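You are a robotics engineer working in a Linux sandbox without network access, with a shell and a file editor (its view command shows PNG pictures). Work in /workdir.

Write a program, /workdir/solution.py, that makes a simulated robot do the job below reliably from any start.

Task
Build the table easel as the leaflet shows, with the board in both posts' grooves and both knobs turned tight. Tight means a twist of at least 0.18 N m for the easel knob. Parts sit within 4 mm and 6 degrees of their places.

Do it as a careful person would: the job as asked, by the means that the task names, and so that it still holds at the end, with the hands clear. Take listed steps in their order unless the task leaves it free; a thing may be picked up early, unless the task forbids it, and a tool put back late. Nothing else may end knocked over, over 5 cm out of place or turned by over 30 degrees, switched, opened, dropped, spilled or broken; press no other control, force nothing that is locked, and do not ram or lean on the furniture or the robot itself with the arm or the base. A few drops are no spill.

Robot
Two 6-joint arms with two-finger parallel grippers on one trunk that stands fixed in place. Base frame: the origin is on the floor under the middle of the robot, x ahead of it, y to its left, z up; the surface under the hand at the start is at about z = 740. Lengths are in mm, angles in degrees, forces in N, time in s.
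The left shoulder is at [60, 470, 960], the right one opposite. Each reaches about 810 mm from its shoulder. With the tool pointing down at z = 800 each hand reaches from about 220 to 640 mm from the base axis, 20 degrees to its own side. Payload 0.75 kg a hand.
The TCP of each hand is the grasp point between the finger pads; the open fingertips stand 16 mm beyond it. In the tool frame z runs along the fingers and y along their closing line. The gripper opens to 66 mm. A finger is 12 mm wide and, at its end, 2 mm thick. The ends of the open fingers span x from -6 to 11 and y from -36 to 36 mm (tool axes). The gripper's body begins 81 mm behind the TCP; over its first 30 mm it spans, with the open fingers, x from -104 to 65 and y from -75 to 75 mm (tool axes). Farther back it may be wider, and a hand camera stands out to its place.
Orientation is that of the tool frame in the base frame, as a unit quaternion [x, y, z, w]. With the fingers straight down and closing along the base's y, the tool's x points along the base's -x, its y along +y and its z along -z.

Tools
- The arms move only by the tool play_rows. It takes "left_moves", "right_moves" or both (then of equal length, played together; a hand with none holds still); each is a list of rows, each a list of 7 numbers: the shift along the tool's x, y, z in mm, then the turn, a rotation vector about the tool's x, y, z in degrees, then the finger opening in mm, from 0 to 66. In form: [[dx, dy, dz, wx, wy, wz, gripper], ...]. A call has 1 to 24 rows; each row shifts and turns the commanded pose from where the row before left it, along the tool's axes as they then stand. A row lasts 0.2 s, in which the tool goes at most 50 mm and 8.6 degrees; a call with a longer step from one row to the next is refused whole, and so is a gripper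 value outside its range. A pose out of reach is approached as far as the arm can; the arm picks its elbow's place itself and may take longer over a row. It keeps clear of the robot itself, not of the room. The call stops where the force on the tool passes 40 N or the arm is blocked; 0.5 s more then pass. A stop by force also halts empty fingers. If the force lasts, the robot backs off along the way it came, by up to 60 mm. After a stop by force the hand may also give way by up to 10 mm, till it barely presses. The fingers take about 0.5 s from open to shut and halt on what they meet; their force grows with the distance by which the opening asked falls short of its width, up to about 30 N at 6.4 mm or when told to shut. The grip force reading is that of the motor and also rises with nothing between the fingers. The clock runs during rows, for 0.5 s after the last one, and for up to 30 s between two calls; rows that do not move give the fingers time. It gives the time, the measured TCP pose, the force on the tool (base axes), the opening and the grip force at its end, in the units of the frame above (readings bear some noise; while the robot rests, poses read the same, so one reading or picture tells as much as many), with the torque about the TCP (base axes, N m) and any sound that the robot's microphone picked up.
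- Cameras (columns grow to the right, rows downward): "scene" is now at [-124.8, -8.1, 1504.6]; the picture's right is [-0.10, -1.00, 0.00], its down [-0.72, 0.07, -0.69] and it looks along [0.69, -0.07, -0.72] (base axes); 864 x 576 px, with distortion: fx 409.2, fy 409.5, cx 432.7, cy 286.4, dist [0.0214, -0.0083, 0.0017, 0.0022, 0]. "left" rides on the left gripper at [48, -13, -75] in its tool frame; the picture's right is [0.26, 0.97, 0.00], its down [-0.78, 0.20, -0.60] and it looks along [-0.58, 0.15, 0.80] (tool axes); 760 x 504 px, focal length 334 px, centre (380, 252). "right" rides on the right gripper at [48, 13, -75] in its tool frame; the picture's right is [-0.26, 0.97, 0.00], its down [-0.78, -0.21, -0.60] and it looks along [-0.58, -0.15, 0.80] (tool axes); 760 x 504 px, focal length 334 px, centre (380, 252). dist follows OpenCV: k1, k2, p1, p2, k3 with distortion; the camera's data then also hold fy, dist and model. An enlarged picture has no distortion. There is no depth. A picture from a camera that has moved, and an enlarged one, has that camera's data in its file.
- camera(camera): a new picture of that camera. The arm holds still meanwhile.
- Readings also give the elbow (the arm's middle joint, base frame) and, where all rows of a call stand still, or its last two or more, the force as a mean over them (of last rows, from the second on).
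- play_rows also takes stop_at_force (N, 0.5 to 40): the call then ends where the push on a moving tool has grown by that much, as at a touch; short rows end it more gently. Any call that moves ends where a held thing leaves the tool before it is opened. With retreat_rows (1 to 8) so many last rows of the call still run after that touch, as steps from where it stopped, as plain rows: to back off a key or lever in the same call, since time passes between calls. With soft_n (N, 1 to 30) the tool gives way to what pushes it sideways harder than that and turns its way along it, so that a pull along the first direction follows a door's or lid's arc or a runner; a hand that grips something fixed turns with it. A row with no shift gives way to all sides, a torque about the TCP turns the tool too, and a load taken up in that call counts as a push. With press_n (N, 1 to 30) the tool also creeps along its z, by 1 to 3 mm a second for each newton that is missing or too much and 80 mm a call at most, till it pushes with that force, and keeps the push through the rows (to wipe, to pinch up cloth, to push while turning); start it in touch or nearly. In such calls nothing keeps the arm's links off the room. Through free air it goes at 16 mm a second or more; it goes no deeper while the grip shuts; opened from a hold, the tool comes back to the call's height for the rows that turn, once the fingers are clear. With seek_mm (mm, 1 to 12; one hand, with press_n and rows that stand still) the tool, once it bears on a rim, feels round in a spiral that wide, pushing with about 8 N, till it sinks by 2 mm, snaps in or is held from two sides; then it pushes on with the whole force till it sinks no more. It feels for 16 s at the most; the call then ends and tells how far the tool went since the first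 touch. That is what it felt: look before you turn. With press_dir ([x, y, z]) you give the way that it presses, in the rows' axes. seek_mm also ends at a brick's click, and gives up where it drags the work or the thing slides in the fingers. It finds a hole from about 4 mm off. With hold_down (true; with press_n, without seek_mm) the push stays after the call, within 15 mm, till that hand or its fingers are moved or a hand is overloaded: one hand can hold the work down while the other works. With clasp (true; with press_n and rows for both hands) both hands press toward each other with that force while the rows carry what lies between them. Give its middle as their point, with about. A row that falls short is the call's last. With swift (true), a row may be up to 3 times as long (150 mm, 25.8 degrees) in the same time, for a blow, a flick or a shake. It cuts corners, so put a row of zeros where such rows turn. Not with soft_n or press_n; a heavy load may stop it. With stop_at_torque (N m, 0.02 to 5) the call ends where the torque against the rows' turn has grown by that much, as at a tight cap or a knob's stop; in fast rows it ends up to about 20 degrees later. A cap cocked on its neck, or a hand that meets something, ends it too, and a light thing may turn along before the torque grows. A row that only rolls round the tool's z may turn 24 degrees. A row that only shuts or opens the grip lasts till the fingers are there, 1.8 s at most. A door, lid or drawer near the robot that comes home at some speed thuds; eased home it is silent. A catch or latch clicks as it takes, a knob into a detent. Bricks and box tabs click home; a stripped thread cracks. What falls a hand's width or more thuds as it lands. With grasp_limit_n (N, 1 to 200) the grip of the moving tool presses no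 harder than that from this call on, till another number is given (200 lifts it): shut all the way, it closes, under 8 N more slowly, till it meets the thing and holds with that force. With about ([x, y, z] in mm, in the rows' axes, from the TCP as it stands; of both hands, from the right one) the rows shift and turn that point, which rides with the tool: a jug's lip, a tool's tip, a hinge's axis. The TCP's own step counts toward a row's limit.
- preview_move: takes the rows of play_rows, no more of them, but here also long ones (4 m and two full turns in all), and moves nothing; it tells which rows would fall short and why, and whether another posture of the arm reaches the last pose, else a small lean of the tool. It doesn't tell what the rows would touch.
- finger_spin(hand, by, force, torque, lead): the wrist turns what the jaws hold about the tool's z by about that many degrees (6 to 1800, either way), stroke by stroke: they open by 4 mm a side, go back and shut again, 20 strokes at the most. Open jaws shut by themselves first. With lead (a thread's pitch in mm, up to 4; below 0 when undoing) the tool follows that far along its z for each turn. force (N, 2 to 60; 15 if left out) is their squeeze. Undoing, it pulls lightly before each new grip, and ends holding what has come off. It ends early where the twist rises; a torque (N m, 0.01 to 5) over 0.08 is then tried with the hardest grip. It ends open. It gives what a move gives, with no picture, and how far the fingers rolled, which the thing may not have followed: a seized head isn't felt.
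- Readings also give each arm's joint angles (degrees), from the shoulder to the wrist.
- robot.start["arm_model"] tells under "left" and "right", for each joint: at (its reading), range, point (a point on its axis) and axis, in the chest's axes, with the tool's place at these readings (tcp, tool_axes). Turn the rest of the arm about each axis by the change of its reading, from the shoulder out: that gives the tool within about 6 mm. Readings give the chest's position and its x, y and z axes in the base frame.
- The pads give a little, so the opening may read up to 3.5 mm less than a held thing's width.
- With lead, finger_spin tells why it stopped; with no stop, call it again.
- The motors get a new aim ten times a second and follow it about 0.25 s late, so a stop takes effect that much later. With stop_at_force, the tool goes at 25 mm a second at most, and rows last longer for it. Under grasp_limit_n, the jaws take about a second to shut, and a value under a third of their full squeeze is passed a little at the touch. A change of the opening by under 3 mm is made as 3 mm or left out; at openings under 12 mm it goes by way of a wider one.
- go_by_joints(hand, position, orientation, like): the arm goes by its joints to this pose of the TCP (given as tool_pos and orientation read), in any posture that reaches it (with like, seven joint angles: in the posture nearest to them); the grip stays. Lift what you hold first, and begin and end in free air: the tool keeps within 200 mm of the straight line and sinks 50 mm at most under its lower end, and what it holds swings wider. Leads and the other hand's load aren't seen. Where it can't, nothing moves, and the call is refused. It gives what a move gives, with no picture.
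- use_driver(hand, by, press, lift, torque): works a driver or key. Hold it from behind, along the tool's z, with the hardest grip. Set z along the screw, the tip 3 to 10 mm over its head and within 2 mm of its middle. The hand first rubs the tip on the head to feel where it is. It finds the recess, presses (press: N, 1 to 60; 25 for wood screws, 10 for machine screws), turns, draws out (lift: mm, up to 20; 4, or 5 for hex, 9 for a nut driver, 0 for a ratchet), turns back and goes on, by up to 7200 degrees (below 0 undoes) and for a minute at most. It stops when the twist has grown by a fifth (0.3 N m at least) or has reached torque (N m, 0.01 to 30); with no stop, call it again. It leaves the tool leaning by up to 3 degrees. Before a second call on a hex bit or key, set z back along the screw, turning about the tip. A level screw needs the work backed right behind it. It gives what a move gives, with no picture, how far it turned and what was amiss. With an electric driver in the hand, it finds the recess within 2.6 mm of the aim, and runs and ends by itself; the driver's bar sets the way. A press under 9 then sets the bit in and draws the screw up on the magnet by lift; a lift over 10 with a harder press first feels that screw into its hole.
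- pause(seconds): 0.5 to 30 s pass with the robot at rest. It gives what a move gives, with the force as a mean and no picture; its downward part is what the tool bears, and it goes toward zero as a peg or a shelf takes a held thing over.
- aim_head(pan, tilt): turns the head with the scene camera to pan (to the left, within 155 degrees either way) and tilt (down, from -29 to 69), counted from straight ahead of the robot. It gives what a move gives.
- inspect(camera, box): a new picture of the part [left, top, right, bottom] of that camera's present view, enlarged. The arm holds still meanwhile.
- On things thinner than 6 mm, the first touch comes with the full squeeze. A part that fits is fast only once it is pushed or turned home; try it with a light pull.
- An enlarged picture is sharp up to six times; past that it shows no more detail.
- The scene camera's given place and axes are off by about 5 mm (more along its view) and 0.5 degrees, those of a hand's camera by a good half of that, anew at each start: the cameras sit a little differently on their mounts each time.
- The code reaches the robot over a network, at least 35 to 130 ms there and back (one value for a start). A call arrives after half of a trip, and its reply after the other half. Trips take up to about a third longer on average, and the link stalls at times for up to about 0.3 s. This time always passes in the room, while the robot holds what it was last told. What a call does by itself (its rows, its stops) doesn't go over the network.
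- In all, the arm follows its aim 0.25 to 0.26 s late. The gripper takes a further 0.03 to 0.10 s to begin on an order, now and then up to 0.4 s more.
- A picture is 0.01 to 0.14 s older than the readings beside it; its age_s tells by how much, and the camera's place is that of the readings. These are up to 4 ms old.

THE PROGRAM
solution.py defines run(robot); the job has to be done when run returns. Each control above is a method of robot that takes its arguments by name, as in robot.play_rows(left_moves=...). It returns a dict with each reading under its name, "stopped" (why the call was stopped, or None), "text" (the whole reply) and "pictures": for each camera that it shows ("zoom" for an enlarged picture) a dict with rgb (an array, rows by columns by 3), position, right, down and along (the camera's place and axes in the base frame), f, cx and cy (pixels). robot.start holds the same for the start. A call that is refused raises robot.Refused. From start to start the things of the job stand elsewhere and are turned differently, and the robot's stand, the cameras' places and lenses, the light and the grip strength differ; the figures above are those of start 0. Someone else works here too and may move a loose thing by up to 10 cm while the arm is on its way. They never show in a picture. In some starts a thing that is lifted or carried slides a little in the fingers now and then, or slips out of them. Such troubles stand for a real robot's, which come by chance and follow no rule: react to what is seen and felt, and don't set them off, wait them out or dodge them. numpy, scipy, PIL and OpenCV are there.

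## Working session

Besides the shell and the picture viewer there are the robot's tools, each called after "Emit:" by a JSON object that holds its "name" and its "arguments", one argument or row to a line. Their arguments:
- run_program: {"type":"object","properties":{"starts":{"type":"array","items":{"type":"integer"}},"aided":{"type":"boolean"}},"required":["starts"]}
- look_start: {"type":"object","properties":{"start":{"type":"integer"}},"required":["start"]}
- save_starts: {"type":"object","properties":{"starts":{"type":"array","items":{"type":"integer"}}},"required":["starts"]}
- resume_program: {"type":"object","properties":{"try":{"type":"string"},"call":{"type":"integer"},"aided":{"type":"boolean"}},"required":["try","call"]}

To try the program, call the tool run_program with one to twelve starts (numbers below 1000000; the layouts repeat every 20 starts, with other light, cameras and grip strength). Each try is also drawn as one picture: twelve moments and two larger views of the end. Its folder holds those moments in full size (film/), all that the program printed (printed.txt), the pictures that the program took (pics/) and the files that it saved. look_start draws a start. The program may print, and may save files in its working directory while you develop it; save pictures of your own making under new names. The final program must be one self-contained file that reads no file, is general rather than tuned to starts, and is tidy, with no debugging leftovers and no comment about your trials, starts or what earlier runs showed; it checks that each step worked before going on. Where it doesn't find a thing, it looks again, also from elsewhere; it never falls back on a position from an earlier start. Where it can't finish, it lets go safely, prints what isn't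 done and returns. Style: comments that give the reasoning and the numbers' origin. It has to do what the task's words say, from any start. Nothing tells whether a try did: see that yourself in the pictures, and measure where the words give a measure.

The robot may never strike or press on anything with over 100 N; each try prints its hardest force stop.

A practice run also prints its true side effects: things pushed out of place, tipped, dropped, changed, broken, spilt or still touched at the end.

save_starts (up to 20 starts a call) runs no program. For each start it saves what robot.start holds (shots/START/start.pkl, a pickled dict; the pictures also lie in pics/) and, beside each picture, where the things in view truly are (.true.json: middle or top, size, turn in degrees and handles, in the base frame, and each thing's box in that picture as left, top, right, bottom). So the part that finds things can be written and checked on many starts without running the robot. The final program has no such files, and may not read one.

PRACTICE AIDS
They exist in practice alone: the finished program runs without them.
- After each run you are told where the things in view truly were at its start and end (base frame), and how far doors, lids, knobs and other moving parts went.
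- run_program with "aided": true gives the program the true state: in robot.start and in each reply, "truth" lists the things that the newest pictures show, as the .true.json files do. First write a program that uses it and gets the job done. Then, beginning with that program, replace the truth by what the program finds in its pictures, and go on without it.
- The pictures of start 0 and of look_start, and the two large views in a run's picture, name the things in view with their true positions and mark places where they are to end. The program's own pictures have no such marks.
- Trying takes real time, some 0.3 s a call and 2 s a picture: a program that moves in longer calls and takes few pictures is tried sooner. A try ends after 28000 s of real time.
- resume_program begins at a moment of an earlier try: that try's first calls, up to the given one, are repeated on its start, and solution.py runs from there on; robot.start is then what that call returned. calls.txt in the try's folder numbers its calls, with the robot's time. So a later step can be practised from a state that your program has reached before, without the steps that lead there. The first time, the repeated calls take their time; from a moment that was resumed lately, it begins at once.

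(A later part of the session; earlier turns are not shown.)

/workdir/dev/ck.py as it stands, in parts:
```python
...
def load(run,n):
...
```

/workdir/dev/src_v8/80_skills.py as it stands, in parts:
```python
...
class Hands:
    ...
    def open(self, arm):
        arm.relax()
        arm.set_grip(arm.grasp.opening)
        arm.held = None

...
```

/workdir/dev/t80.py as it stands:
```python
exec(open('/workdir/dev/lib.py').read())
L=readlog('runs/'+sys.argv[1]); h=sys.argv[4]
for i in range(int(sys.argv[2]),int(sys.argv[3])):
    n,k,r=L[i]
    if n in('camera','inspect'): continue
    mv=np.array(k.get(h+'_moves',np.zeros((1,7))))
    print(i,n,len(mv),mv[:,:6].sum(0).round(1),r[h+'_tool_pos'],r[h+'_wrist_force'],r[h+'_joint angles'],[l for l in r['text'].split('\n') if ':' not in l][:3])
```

```bash
cd /workdir; ls runs/029_start334/film; OMP_NUM_THREADS=1 python3 dev/fits.py 029_start334 810 961 975 996; awk -F'[][]' '$2>=953 && $2<=1040' runs/029_start334/notes.txt | cut -c1-170;  python3 dev/t80.py 029_start334 953 1002 left | cut -c1-230
```

```text
00_0s.png
01_49s.png
02_106s.png
03_168s.png
04_265s.png
05_414s.png
06_639s.png
07_791s.png
08_981s.png
09_1211s.png
10_1581s.png
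11_1893s.png
810 base 0.95 board 1.00 post 1.00 cup 0.95 finger 0.73 finger 0.55
961 base 0.96 board 1.00 post 0.93 cup 0.97 finger 0.81 finger 0.55
975 base 0.96 board 1.00 post 0.89 cup 0.92 finger 0.85 finger 0.64
996 base 0.64 board 1.00 post 0.95 cup 0.45 finger 0.44 finger 0.52
[953]    refind post True [ 0.7   0.24 -0.39 -0.15  0.01  0.89]  0.97
[953] CHECKPOINT
[958]       fit  finger 0.55 | [ 0.62 -0.09 -0.    0.03 -0.1   0.02] | 0.99 0.91
[958]    seen [-4.45 11.   36.54] [1.1  0.79 0.  ]
[961]       fit  finger 0.55 | [ 0.01 -0.   -0.07  0.01 -0.02  0.03] | 0.97 0.94
[961]    seen [-2.23  8.28 28.39] [-0.11 -0.06 -0.  ]
[962]       nudge [ 0.    1.67 -2.26  0.    0.    0.  ] miss [-0.03 -1.44  2.56 -0.02  0.69  0.04]
[963]       nudge [-0.05  1.71 -3.14  0.    0.    0.  ] miss [-0.05 -1.26  2.68  0.1  -0.46 -0.26]
[964]       nudge [ 0.07  1.09 -2.28  0.    0.    0.35] miss [-0.07 -0.97  2.1  -0.27  0.25 -0.39]
[965]       nudge [ 0.13  1.06 -2.36  0.    0.    0.66] miss [-0.07 -0.74  1.73 -0.29  0.24  0.12]
[966]       nudge [ 0.14  0.84 -2.    0.    0.    0.  ] miss [-0.12 -1.    2.5   0.54 -0.73 -0.55]
[967]       nudge [ 0.    0.71 -1.77  0.    0.    0.  ] miss [ 0.02 -0.71  1.69 -0.07  0.5   0.12]
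[967]    settled [-2.67  9.85 21.57]
[968]       nudge [ 0.    1.68 -2.56  0.    0.    0.  ] miss [-0.   -1.1   1.56  0.18  0.21 -0.05]
[968]    pushed 0 [-1.    6.71 21.44]
[969]    pressed [-0.83  6.4  21.32]
[972]       fit  finger 0.55 | [ 0.03 -0.04  0.07  0.04 -0.04 -0.02] | 0.98 0.95
[972]    seen [-2.32 12.55 29.41] [ 0.34 -0.41  0.  ]
[975]       fit  finger 0.64 | [ 0.21  0.09  0.06  0.03 -0.02 -0.02] | 0.95 0.99
[975]    seen [-2.84  6.07 21.73] [0.78 0.32 0.  ]
[976]       nudge [ 0.1   0.5  -1.37  0.    0.    0.  ] miss [-0.02 -0.4   1.23  0.15 -0.25 -0.16]
[977]       nudge [ 0.    0.3  -0.99  0.    0.    0.  ] miss [-0.03 -0.46  1.4   0.08 -0.23  0.21]
[978]       nudge [ 0.    0.36 -1.18  0.    0.    0.  ] miss [-0.04 -0.37  1.11 -0.08  0.31 -0.03]
[979]       nudge [ 0.07  0.5  -1.4   0.    0.    0.  ] miss [-0.01 -0.29  1.04 -0.05 -0.2   0.01]
[980]       nudge [ 0.    0.2  -0.86  0.    0.    0.  ] miss [-0.01 -0.09  0.85  0.16 -0.3   0.09]
[981]       nudge [ 0.    0.   -0.59  0.    0.    0.  ] miss [-0.02 -0.07  0.63 -0.09  0.34 -0.23]
[981]    settled [-1.79  4.64 21.07]
[982]       nudge [ 0.    0.94 -1.33  0.    0.    0.  ] miss [ 0.05 -0.22  0.21 -0.07  0.48  0.69]
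[982]    pushed 1 [-0.43  2.74 19.67]
[983]    pressed [ 0.24  0.24 18.64]
[985]       fit  finger 0.64 | [-0.02  0.03  0.03  0.01 -0.01 -0.02] | 0.97 1.00
[985]    seen [ 0.14 -0.21 19.38] [0.82 0.88 0.  ]
[986]       nudge [-0.29 -0.    1.44  1.47 -1.78 -1.72] miss [-0.04  0.14  0.1   0.62 -0.61 -0.44]
[986]    urged [ 1.17 -1.52 13.06]
[988]       fit  cup 0.51 finger 0.50 | [-0.03  0.07 -0.02  0.01  0.02  0.02] | 0.89 0.99
[988]    seen [ 1.79 -1.59 12.68] [ 0.37  0.72 -0.  ]
[989]    slid [ 2.99 -1.76  7.98]
[990]    slid [ 2.98 -1.92  7.89]
[992]       fit  cup 0.46 finger 0.48 finger 0.44 | [ 0.07 -0.03 -0.17 -0.02  0.01 -0.03] | 0.84 0.99
[992]    seen [ 3.61 -1.74  7.25] [-0.75  0.25 -0.  ]
[993]    pressed [ 3.51 -1.92  2.75]
[994]    pressed [ 3.69 -1.97  2.27]
[996]       fit  base 0.63 cup 0.45 finger 0.44 finger 0.52 | [-0.13  0.14  0.02 -0.03  0.01 -0.01] | 0.78 0.95
[996]    seen [ 4.43 -2.15  2.67] [-0.48  1.6  -0.01]
[997]    slid [ 4.53 -2.15  2.67]
[999]       fit  base 0.63 cup 0.41 finger 0.44 finger 0.45 | [-0.06  0.03 -0.03 -0.01  0.01 -0.01] | 0.77 0.95
[999]    seen [ 4.84 -2.33  3.24] [-0.58  1.5  -0.01]
[1000]    pressed [ 5.78 -3.47 -5.54]
[1005]       fit adrift cup 0.36 finger 0.50 | [ 0.01  0.04  0.03 -0.04 -0.01 -0.05] | 0.54 0.97
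[1006]    relocate left -44 0.55 [ 0.14 -0.16  0.69  0.43 -0.02 -0.25]
[1006]       fit astray cup 0.37 finger 0.50 | [ 0.01  0.04  0.03 -0.04 -0.01 -0.06] | 0.53 0.97
[1006]    refind cup True [ -2.08   0.17 -11.01  -2.37   0.07  -0.13] free 0.42
[1006]       fit  cup 0.56 finger 0.50 | [ 0.1   0.09  0.25 -0.03 -0.02 -0.05] | 0.64 0.97
[1006]    twins cup [(-19, 83)] False
[1006] TROUBLE advance the cup lies otherwise than was thought 
[1011]       fit  post 0.63 post 0.55 cup 0.37 | | 0.91
[1012]    refind post True [-0.25 -1.01  0.01 -0.23 -0.05  1.21]  0.98
[1013]    refind cup True [ -0.96 -11.38  -0.19   0.09   1.18   0.59]  0.47
[1013] CHECKPOINT
[1013] PLAN right cup -> right cup 7.7 right [ 0.  0. 44.] [ 70.  34.  88. -18.  67. -54.] [ 69.  29.  96. -25.  59. -69.]
[1020]       fit astray cup 0.33 | [ 0.43  0.18  0.41  0.03 -0.08  0.17] | 0.67 0.90
[1020]    refind cup True [ 9.83 -3.53 -1.68 -0.86  0.31  0.17]  0.52
[1020]       fit  cup 0.51 | [ 0.48  0.16  0.43  0.02 -0.07  0.18] | 0.76 0.90
[1020]    twins cup [(-36, 70)] False
[1023]       fit  board 0.61 cup 0.48 finger 0.45 | [ 0.31 -0.32 -0.26  0.08  0.03  0.04] | 0.73 0.97
[1025]       nudge [-0.1   0.22  0.    0.    0.    0.  ] miss [ 0.1  -0.19 -0.11 -0.02  0.53  0.05]
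[1026]       nudge [-0.05  0.49 -0.34  0.    0.    0.  ] miss [ 0.02 -0.27 -0.03 -0.04 -0.19  0.  ]
[1026] at grasp [ 0.43  1.74  2.07  0.17 -0.32 -0.13]
[1027] closed 45.6 44
[1030]       fit adrift board 0.19 post 0.24 cup 0.42 finger 0.36 finger 0.37 | [ 0.02 -0.03 -0.11  0.03 -0.   -0.05] | 0.63 0.93
[1031]    relocate right 60 0.67 [ 2.73  0.88 10.48  1.32  0.2  -0.31]
[1031]       fit  board 0.19 post 0.24 cup 0.42 finger 0.36 finger 0.37 | [ 0.02 -0.04 -0.12  0.03 -0.   -0.05] | 0.63 0.93
[1031] lifted 45.5 [-0.34  0.68  5.12 -0.04  2.27 -0.01]
[1035]       fit adrift board 0.25 post 0.54 cup 0.36 finger 0.24 finger 0.35 | [-0.3  -0.3  -0.23 -0.07  0.02  0.01] | 0.58 0.89
[1036]    relocate right -20 0.57 [-0.5   0.03 -0.71 -0.19  0.05 -0.16]
[1036]       fit astray board 0.25 post 0.54 cup 0.36 finger 0.24 finger 0.35 | [-0.3  -0.32 -0.24 -0.07  0.02  0.01] | 0.58 0.89
[1036]    refind cup True [ -3.28   1.32   2.26  -3.2  -13.43  -1.84]  0.51
[1036]       fit  board 0.22 post 0.53 cup 0.48 finger 0.23 finger 0.35 | [-0.13 -0.13  0.09 -0.1   0.05  0.03] | 0.56 0.98
[1036]    seen [-13.35   2.29  34.55] [ 1.63 14.02 -0.05]
[1039] TROUBLE advance the base has moved 
954 go_by_joints 1 [0. 0. 0. 0. 0. 0.] [237.2, 114.6, 1053.3] [-1.2, 5.6, -2.4] [73.3, -1.8, 0.0, 96.6, -20.7, 73.2, -119.8] []
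956 go_by_joints 1 [0. 0. 0. 0. 0. 0.] [280.7, -63.5, 828.6] [-4.3, 11.6, 1.3] [73.2, 44.9, 0.0, 67.7, -20.3, 55.8, -120.2] []
959 play_rows 9 [-3.6  1.7  2.5 -0.2  0.6 -0.2] [282.5, -65.3, 820.2] [2.3, -7.3, -0.6] [73.3, 45.5, 0.0, 68.5, -21.4, 53.6, -118.6] []
962 play_rows 11 [-4.4 -3.2  3.8  0.6 -0.5  0.3] [281.4, -61.0, 815.9] [1.2, -4.1, 0.0] [73.3, 45.7, 0.0, 68.9, -21.4, 54.3, -118.7] []
963 play_rows 15 [ 1.5  2.4  0.4 -0.2  0.2 -0.1] [281.2, -64.3, 814.4] [3.4, -9.5, -1.2] [73.4, 46.2, 0.0, 68.4, -21.5, 53.9, -118.4] []
964 play_rows 12 [-1.1 -1.3  0.6  0.2 -0.2 -0.5] [280.6, -64.2, 813.8] [3.7, -10.5, -1.5] [73.4, 46.3, 0.0, 68.2, -21.2, 54.1, -118.4] []
965 play_rows 13 [ 1.4  0.5  0.5 -0.1  0.1  0.2] [281.0, -65.7, 813.6] [2.7, -8.5, -2.4] [73.3, 46.6, 0.0, 67.6, -20.9, 54.4, -119.2] []
966 play_rows 12 [ 1.4  0.5  0.6 -0.1  0.1 -0.1] [282.2, -65.7, 813.4] [2.7, -13.0, 0.7] [73.3, 46.5, 0.0, 68.1, -21.4, 53.7, -118.6] []
967 play_rows 11 [-2.4 -2.4  0.8  0.3 -0.3  0.1] [282.2, -64.4, 813.5] [0.2, -3.9, 0.1] [73.3, 46.5, 0.0, 68.0, -21.4, 54.1, -118.7] []
968 play_rows 12 [-0.6  2.   5.6  0.1 -0.1  0. ] [283.7, -67.4, 813.3] [2.5, -10.2, 3.4] [73.3, 47.1, 0.0, 67.0, -21.5, 54.3, -118.7] []
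969 play_rows 12 [-5.5 -3.   6.   0.6 -0.4  0.2] [283.8, -67.3, 813.1] [3.0, -7.9, 6.4] [73.3, 46.7, 0.0, 67.8, -22.0, 53.4, -118.3] []
970 play_rows 8 [  7.3  -0.9 -18.8  -0.9   1.   -0.2] [281.7, -61.1, 821.0] [0.1, -1.2, -1.3] [73.3, 44.9, 0.0, 69.5, -21.7, 53.8, -118.4] []
973 play_rows 9 [ 1.7  5.6  3.6 -0.2 -0.6 -0.1] [281.4, -68.1, 813.2] [4.7, -14.2, -2.3] [73.3, 47.3, 0.0, 66.3, -20.6, 55.2, -119.4] []
976 play_rows 10 [-1.9 -0.8  3.2  0.3 -0.2  0.1] [282.7, -69.1, 813.3] [4.6, -13.7, 0.6] [73.2, 47.4, 0.0, 66.1, -20.7, 54.9, -119.2] []
977 play_rows 9 [-0.7 -0.6  0.5  0.1 -0.1  0. ] [282.2, -68.3, 812.9] [3.6, -12.6, 1.5] [73.3, 47.3, 0.0, 66.5, -20.8, 54.7, -119.4] []
978 play_rows 10 [-0.7 -0.6  0.5  0.1 -0.1  0. ] [281.6, -67.8, 813.1] [4.3, -12.4, 0.2] [73.3, 47.3, 0.0, 66.5, -20.7, 55.0, -119.4] []
979 play_rows 10 [ 0.7  1.3  0.2 -0.1  0.1 -0. ] [282.5, -69.6, 813.0] [3.7, -12.7, 1.6] [73.3, 47.5, 0.0, 66.1, -20.7, 54.8, -119.3] []
980 play_rows 9 [-0.3 -0.3  0.1  0.  -0.   0. ] [282.9, -70.4, 812.3] [4.5, -13.8, 0.8] [73.3, 47.6, 0.0, 66.1, -20.8, 54.5, -119.4] []
981 play_rows 8 [-0.8 -0.6  0.5  0.1 -0.1  0. ] [282.4, -69.3, 812.5] [2.9, -12.1, 2.3] [73.3, 47.5, 0.0, 66.1, -20.8, 54.8, -119.2] []
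982 play_rows 9 [ 0.1  1.8  3.8 -0.   0.  -0. ] [283.7, -71.4, 811.1] [1.1, -5.9, 2.3] [73.2, 48.2, 0.0, 65.0, -20.6, 55.3, -119.9] []
983 play_rows 12 [-4.  -0.1  9.8  0.4 -0.5  0.5] [284.4, -73.4, 810.0] [0.0, 2.2, 5.9] [73.2, 48.3, 0.0, 65.1, -20.8, 54.5, -119.6] []
986 play_rows 7 [-4.6 -1.4  8.  -0.2  1.  -0.2] [284.8, -73.9, 803.4] [-1.2, 6.8, 6.9] [73.5, 48.5, 0.0, 66.6, -22.8, 52.1, -117.4] []
989 play_rows 9 [ 0.2  2.7  3.  -1.1  2.3 -0.5] [285.7, -73.4, 798.5] [2.1, -5.1, 9.0] [73.5, 48.5, 0.0, 68.0, -24.2, 50.1, -116.0] []
990 play_rows 8 [-0.  -0.3 -0.2 -0.   0.   0.1] [285.7, -73.5, 798.4] [2.8, -5.6, 10.2] [73.6, 48.5, 0.0, 68.0, -24.2, 50.0, -116.0] []
993 play_rows 22 [ 2.  -0.   2.   0.2 -0.5  0.1] [285.8, -73.9, 794.0] [1.0, -3.7, 7.6] [73.5, 49.2, 0.0, 67.3, -23.9, 50.3, -115.5] []
994 play_rows 22 [-1.5  0.2  4.   0.3 -0.4 -0.7] [286.1, -74.2, 793.6] [1.1, 0.6, 9.1] [73.5, 49.7, 0.0, 66.4, -23.6, 51.3, -114.5] []
997 play_rows 7 [-1.9  0.5 -6.9  0.8  1.6 -1.2] [286.2, -74.2, 793.6] [0.9, -0.3, 8.5] [73.5, 49.7, 0.0, 66.4, -23.6, 51.3, -114.4] []
1000 play_rows 22 [ 2.4 -0.7  7.2 -0.4 -2.  -0.3] [288.6, -75.7, 785.3] [0.9, -3.4, 9.2] [72.6, 51.3, 0.0, 64.4, -20.5, 52.0, -116.6] []
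1001 play_rows 4 [ 4.9  1.2 -2.2 -1.1 -1.6 -0.9] [288.8, -75.8, 786.0] [-4.1, 11.2, 7.5] [72.0, 51.2, 0.0, 63.9, -17.9, 52.2, -117.3] []
```

```bash
cd /workdir; python3 dev/t80.py 029_start334 1013 1046 right | cut -c1-230; python3 - <<'E'
import pickle,numpy as np
np.set_printoptions(precision=2,suppress=True,linewidth=200)
for n in (647,787,953,1013):
    d=pickle.load(open(f'/workdir/runs/029_start334/ck{n:03d}.pkl','rb'))
    print(n,d['arms'][0]['trails'].mean(0),(d['arms'][0]['trails'][1]-d['arms'][0]['trails'][0])/2)
E
awk -F'[][]' '$2>=835 && $2<=945' runs/029_start334/notes.txt | grep -v fit | cut -c1-130
```

```text
1014 play_rows 3 [0. 0. 0. 0. 0. 0.] [258.0, -512.2, 1050.2] [0.9, 1.1, 1.8] [-15.0, -30.6, 0.0, 120.4, 3.1, 89.2, -11.4] []
1015 go_by_joints 1 [0. 0. 0. 0. 0. 0.] [226.0, -127.2, 979.7] [-3.7, -9.3, -1.9] [72.6, 11.5, 0.0, 92.7, -16.2, 85.6, -56.2] []
1016 go_by_joints 1 [0. 0. 0. 0. 0. 0.] [247.7, -58.9, 894.3] [-3.6, -10.9, -0.5] [72.5, 29.6, 0.0, 81.5, -16.5, 78.8, -55.8] []
1018 go_by_joints 1 [0. 0. 0. 0. 0. 0.] [264.0, -73.1, 823.8] [0.5, 1.4, 3.6] [70.1, 34.4, 0.0, 88.0, -18.1, 67.4, -53.7] []
1021 play_rows 12 [ 5.8 -9.  16.8 -0.  -0.3 -0.3] [279.0, -80.1, 803.2] [0.9, 1.7, -0.6] [68.1, 36.9, 0.0, 88.2, -18.5, 65.2, -55.0] []
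1024 play_rows 11 [-0.7  0.1 20.2 -0.   0.4  0.1] [281.4, -84.5, 784.3] [0.2, 0.8, 0.1] [67.7, 38.7, 0.0, 89.2, -19.4, 62.6, -54.0] []
1025 play_rows 5 [-0.1 -0.1 -0.9  0.1 -0.  -0. ] [281.3, -85.7, 784.9] [-3.2, -8.1, 1.0] [67.7, 38.7, 0.0, 89.1, -19.5, 63.1, -54.0] []
1026 play_rows 7 [-1.  -0.6  1.4 -0.   0.  -0. ] [282.4, -83.6, 784.4] [-2.8, -7.7, 1.5] [67.7, 38.9, 0.0, 88.7, -19.5, 62.9, -54.0] []
1027 play_rows 3 [0. 0. 0. 0. 0. 0.] [282.5, -83.5, 784.3] [-0.1, 1.8, 2.9] [67.7, 38.9, 0.0, 88.7, -19.5, 62.9, -54.1] []
1028 play_rows 11 [ 10.2  -0.6 -30.1   0.1   0.    0.1] [281.6, -83.4, 813.6] [-1.1, -0.1, -1.5] [67.7, 35.5, 0.0, 88.4, -18.7, 66.2, -55.8] []
1033 go_by_joints 1 [0. 0. 0. 0. 0. 0.] [279.8, -85.0, 838.7] [5.3, 10.7, -2.7] [68.5, 28.5, 0.0, 95.3, -21.7, 59.9, -72.0] []
1037 go_by_joints 1 [0. 0. 0. 0. 0. 0.] [260.0, -146.3, 922.5] [2.4, 8.2, -1.8] [68.6, 10.3, 0.0, 106.2, -21.7, 66.9, -72.3] []
1038 go_by_joints 1 [0. 0. 0. 0. 0. 0.] [280.2, -129.5, 909.0] [6.3, 5.5, -2.7] [51.8, 0.5, 0.0, 127.7, 30.1, 22.0, 147.4] []
1040 go_by_joints 1 [0. 0. 0. 0. 0. 0.] [280.1, -129.6, 908.9] [7.2, 5.6, -2.3] [51.8, 0.5, 0.0, 127.7, 30.0, 21.9, 147.5] []
1041 go_by_joints 1 [0. 0. 0. 0. 0. 0.] [279.9, -129.0, 909.3] [1.0, 1.6, 1.0] [51.8, 0.5, 0.0, 127.7, 30.6, 21.9, 146.8] []
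1042 play_rows 3 [0. 0. 0. 0. 0. 0.] [279.9, -129.0, 909.2] [1.2, 2.2, 0.0] [51.8, 0.5, 0.0, 127.7, 30.7, 21.9, 146.8] []
1043 play_rows 11 [ 17.6  -5.1 -24.4   0.4   0.2  -0.3] [279.5, -128.5, 939.3] [-2.2, -3.7, -0.7] [51.9, -3.1, 0.0, 125.1, 24.7, 27.3, 153.5] []
1044 go_by_joints 1 [0. 0. 0. 0. 0. 0.] [261.4, -138.1, 978.3] [2.9, 3.9, -3.5] [51.9, -10.2, 0.0, 125.0, 24.6, 34.0, 153.7] []
1045 go_by_joints 1 [0. 0. 0. 0. 0. 0.] [261.1, -514.6, 1054.0] [5.6, 0.5, 3.2] [-14.6, -30.2, 0.0, 119.3, 2.2, 89.4, -11.1] []
647 [-0.03 -0.01 -0.27 -0.01 -0.07 -0.  ] [0.25 0.77 0.59 0.14 0.18 0.35]
787 [-0.03 -0.01 -0.27 -0.01 -0.07 -0.  ] [0.25 0.77 0.59 0.14 0.18 0.35]
953 [-0.07 -1.73  2.96  0.11 -0.68 -0.53] [0.29 0.67 0.42 0.2  0.18 0.54]
1013 [ 0.01 -0.36  1.37  0.09 -0.61 -0.45] [0.32 1.3  0.86 0.19 0.18 0.54]
[835]       nudge [ 0.26 -0.6   2.36  0.   -2.16 -0.57] miss [-0.2   0.02 -0.93  0.23  0.98  0.21]
[835]    urged [-0.45 -1.22 18.96]
[836]    pressed [-0.19 -2.03 19.77]
[838]    seen [-0.4  -1.66 19.92] [ 0.11  0.72 -0.  ]
[839]       nudge [ 0.08  0.64 -0.15  0.    0.    0.  ] miss [-0.01 -0.23 -0.88 -0.13  0.62  0.17]
[839]    urged [ 0.46 -2.84 20.91]
[840]    pressed [ 0.97 -4.7  21.61]
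[843]    seen [ 1.36 -3.95 27.82] [ 0.62  0.8  -0.  ]
[846]    seen [ 1.05 -0.15 27.23] [ 0.08  0.08 -0.  ]
[847]       nudge [-0.1   0.24  0.    0.    0.   -0.27] miss [-0.1   0.03 -0.15 -0.06  0.24 -0.03]
[848]       nudge [ 0.11  0.17 -0.19  0.    0.    0.  ] miss [ 0.05  0.46 -1.41 -0.21  0.52  0.44]
[849]       nudge [ 0.   -0.18  0.78  0.    0.    0.  ] miss [ 0.01  0.16 -0.83 -0.08 -0.71 -0.08]
[850]       nudge [ 0.06 -0.59  1.65  0.    0.    0.  ] miss [-0.06  0.23 -0.77  0.11  0.6   0.17]
[851]       nudge [0.   0.21 0.   0.   0.   0.  ] miss [ 0.01  0.22 -0.21 -0.14  0.06  0.01]
[852]       nudge [ 0.   -0.27  0.21  0.    0.    0.  ] miss [ 0.01  0.05  0.15  0.06 -0.99 -0.22]
[852]    settled [ 0.36 -3.37 23.5 ]
[853]       nudge [0.05 0.16 0.51 0.   0.   0.  ] miss [-0.07 -0.14 -0.01  0.21  0.3   0.01]
[853]    pushed 2 [ 0.08  0.57 20.84]
[854]    pressed [ 0.49 -0.49 23.35]
[857]    seen [ 0.68 -0.95 32.47] [0.82 0.62 0.  ]
[860]    seen [ 0.27  0.06 28.  ] [0.55 0.26 0.  ]
[861]       nudge [ 0.    0.46 -0.24 -0.    0.   -0.28] miss [ 0.    0.29 -1.28  0.02 -0.16  0.51]
[862]       nudge [ 0.   -0.4   1.49  0.    0.   -0.54] miss [-0.02 -0.04 -0.62 -0.06  0.22  0.29]
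[863]       nudge [0.   0.17 0.35 0.   0.   0.  ] miss [ 0.02  0.11 -0.65  0.05 -0.27  0.42]
[864]       nudge [ 0.   -0.27  0.97  0.    0.   -0.69] miss [-0.01  0.21 -0.79  0.03 -0.04  0.52]
[865]       nudge [ 0.   -0.23  0.84  0.    0.   -0.55] miss [ 0.03 -0.02 -0.24 -0.06 -0.31  0.5 ]
[866]       nudge [ 0.   -0.16  0.59  0.    0.   -0.5 ] miss [-0.02 -0.18 -0.15  0.04  0.7   0.39]
[866]    settled [-0.24  1.71 27.16]
[867]       nudge [ 0.13 -0.    1.58 -0.   -2.37 -0.82] miss [ 0.11 -0.04 -0.71 -0.09  1.07  0.37]
[867]    pushed 3 [ 1.2   1.42 22.94]
[868]    pressed [ 0.33  0.68 25.16]
[871]    seen [ 0.68 -2.93 36.44] [ 0.36  0.91 -0.  ]
[874]    seen [-0.05  1.91 27.68] [0.55 0.44 0.  ]
[875]       nudge [-0.09  0.68 -0.72  0.    0.   -0.27] miss [-0.05  0.22 -1.55  0.04  0.56  0.32]
[876]       nudge [ 0.    0.    1.01  0.    0.   -0.28] miss [ 0.03 -0.01 -0.87 -0.12  0.07  0.28]
[877]       nudge [0.   0.12 0.69 0.   0.   0.  ] miss [ 0.    0.38 -0.59  0.1  -0.37  0.39]
[878]       nudge [ 0.   -0.58  1.02  0.    0.   -0.66] miss [-0.    0.05  0.07  0.04 -0.3   0.06]
[879]       nudge [ 0.   -0.22  0.27  0.    0.    0.  ] miss [-0.03  0.18 -0.63 -0.17  0.55  0.32]
[880]       nudge [0.07 0.1  0.   0.   0.   0.  ] miss [ 0.26 -0.18  0.91  0.29 -0.72 -0.04]
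[880]    settled [ 2.32  2.23 22.15]
[881]       nudge [-0.32  0.58 -0.53  0.    0.   -0.61] miss [ 0.04 -0.36 -0.44 -0.15  0.36  0.34]
[881]    pushed 4 [-0.02 -1.87 24.88]
[884]    seen [-1.23 -0.18 30.38] [0.92 0.61 0.  ]
[887]    seen [-1.49  4.53 26.08] [0.97 0.34 0.  ]
[888]       nudge [ 0.07  0.99 -1.61  0.    0.    0.  ] miss [-0.07 -0.05 -0.46 -0.09  0.07  0.15]
[889]       nudge [0.1  0.   0.44 0.   0.   0.  ] miss [-0.1  -0.03 -0.08  0.14  0.36  0.1 ]
[890]       nudge [ 0.    0.33 -0.37  0.    0.   -0.28] miss [ 0.01  0.14 -0.44  0.12 -0.24  0.23]
[891]       nudge [ 0.   -0.27  0.73  0.    0.   -0.36] miss [ 0.01 -0.3   0.36 -0.18  0.01  0.23]
[892]       nudge [ 0.06  0.3  -0.41  0.    0.    0.  ] miss [ 0.02 -0.06 -0.65 -0.05  0.53  0.33]
[893]       nudge [ 0.    0.39  0.    0.    0.   -0.26] miss [ 0.03  0.17  0.05  0.03 -0.31  0.08]
[893]    settled [ 1.31 -0.84 22.6 ]
[894]       nudge [ 0.   -0.    0.71  0.   -0.75 -0.49] miss [-0.19 -0.08 -0.12  0.15  0.78  0.09]
[894]    pushed 5 [-0.72  1.3  20.47]
[895]    pressed [-1.99  3.12 21.8 ]
[898]    seen [-2.62  5.35 31.59] [1.98 0.72 0.01]
[901]    seen [-1.49  4.09 28.33] [1.12 0.16 0.  ]
[902]       nudge [ 0.13 -0.    0.76  0.   -1.76 -0.59] miss [ 0.12 -0.03 -0.24 -0.11  1.08  0.3 ]
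[903]       nudge [-0.13  0.65 -1.01  0.    0.    0.  ] miss [ 0.02  0.09 -0.81  0.15  0.46  0.23]
[904]       nudge [ 0.   -0.81  2.26  0.   -1.69 -0.58] miss [-0.    0.4  -0.33  0.09  1.1   0.07]
[905]       nudge [-0.08  0.24 -0.92  0.    0.    0.  ] miss [ 0.08  0.46 -1.43 -0.27  0.78  0.62]
[906]       nudge [0.   0.   0.46 0.   0.   0.  ] miss [-0.   -0.05 -0.72  0.13 -0.19 -0.26]
[907]       nudge [-0.05  0.    0.92  0.    0.    0.  ] miss [ 0.02 -0.    0.09 -0.03 -0.37 -0.14]
[907]    settled [ 0.04 -0.18 23.76]
[908]       nudge [ 0.    0.43  0.    0.    0.   -0.38] miss [-0.01 -0.2  -0.13 -0.03 -0.02  0.31]
[908]    pushed 6 [-0.2  -0.26 22.05]
[909]    pressed [-1.7   2.73 23.13]
[912]    seen [-2.17  6.89 32.51] [2.38 0.76 0.01]
[915]    seen [-1.4   5.59 29.54] [1.2  0.32 0.  ]
[916]       nudge [-0.1   1.64 -2.22  0.    0.   -0.32] miss [ 0.06  0.39 -1.18 -0.18  0.31  0.45]
[917]       nudge [ 0.   -0.2   0.76  0.    0.    0.  ] miss [-0.02 -0.01  0.17  0.   -0.26  0.02]
[917]    settled [-0.93 -1.46 23.8 ]
[918]       nudge [ 0.    0.63 -0.34 -0.    0.   -0.31] miss [-0.   -0.37 -0.38 -0.02 -0.21  0.49]
[918]    pushed 7 [-0.17 -5.13 24.97]
[921]    seen [-1.26 -0.32 29.99] [1.33 0.5  0.  ]
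[924]    seen [-1.74  3.69 23.29] [1.52 0.42 0.01]
[925]       nudge [ 0.22  0.44 -1.1   0.    0.    0.  ] miss [-0.07  0.01 -0.85  0.19  0.36 -0.05]
[926]       nudge [ 0.1  -1.29  3.44  0.   -2.48 -0.62] miss [-0.08 -0.22  0.46 -0.16  0.93  0.19]
[927]       nudge [ 0.11  0.78 -1.6   0.    0.    0.  ] miss [-0.08  0.06 -0.62 -0.13  0.31  0.4 ]
[928]       nudge [0.11 0.13 0.22 0.   0.   0.  ] miss [-0.06 -0.16  0.54  0.22 -0.42 -0.15]
[928]    settled [ 1.32  0.7  23.68]
[929]       nudge [ 0.    0.71 -0.5   0.    0.    0.  ] miss [ 0.03 -0.55 -0.74 -0.1   1.09  0.26]
[929]    pushed 8 [ 2.06 -0.42 28.4 ]
[932]    seen [ 0.88  4.65 29.53] [1.52 0.53 0.  ]
[935]    seen [-2.32  6.55 27.76] [1.24 0.47 0.  ]
[936]       nudge [ 0.    0.33 -0.    0.   -1.58 -0.62] miss [-0.01 -0.02 -1.04 -0.07  1.8   0.33]
[937]       nudge [ 0.    0.54  0.    0.   -0.92  0.  ] miss [-0.    0.22 -0.45 -0.02  1.79  0.37]
[938]       nudge [ 0.    0.   -0.    0.   -1.41 -0.38] miss [ 0.02 -0.07  0.67  0.06  1.28  0.23]
[939]       nudge [ 0.   -0.59  0.64  0.   -2.37 -0.49] miss [-0.03  0.42 -0.58  0.12  1.13 -0.01]
[940]       nudge [-0.06  0.27 -0.72  0.    0.    0.  ] miss [-0.02  0.35 -0.66 -0.18 -0.03  0.43]
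[941]       nudge [ 0.09 -0.37  0.65  0.    0.    0.  ] miss [-0.06  0.19 -0.49  0.02  0.21 -0.17]
[941]    settled [-1.66 -0.52 25.25]
[942]       nudge [ 0.04  0.71 -0.21  0.    0.   -0.26] miss [-0.02 -0.59 -0.06  0.21  0.17  0.17]
[942]    pushed 9 [-0.5 -0.6 25.8]
[945]    seen [-1.09  3.97 28.47] [1.66 0.31 0.01]
[945] TROUBLE advance the cup doesn't go in 
```

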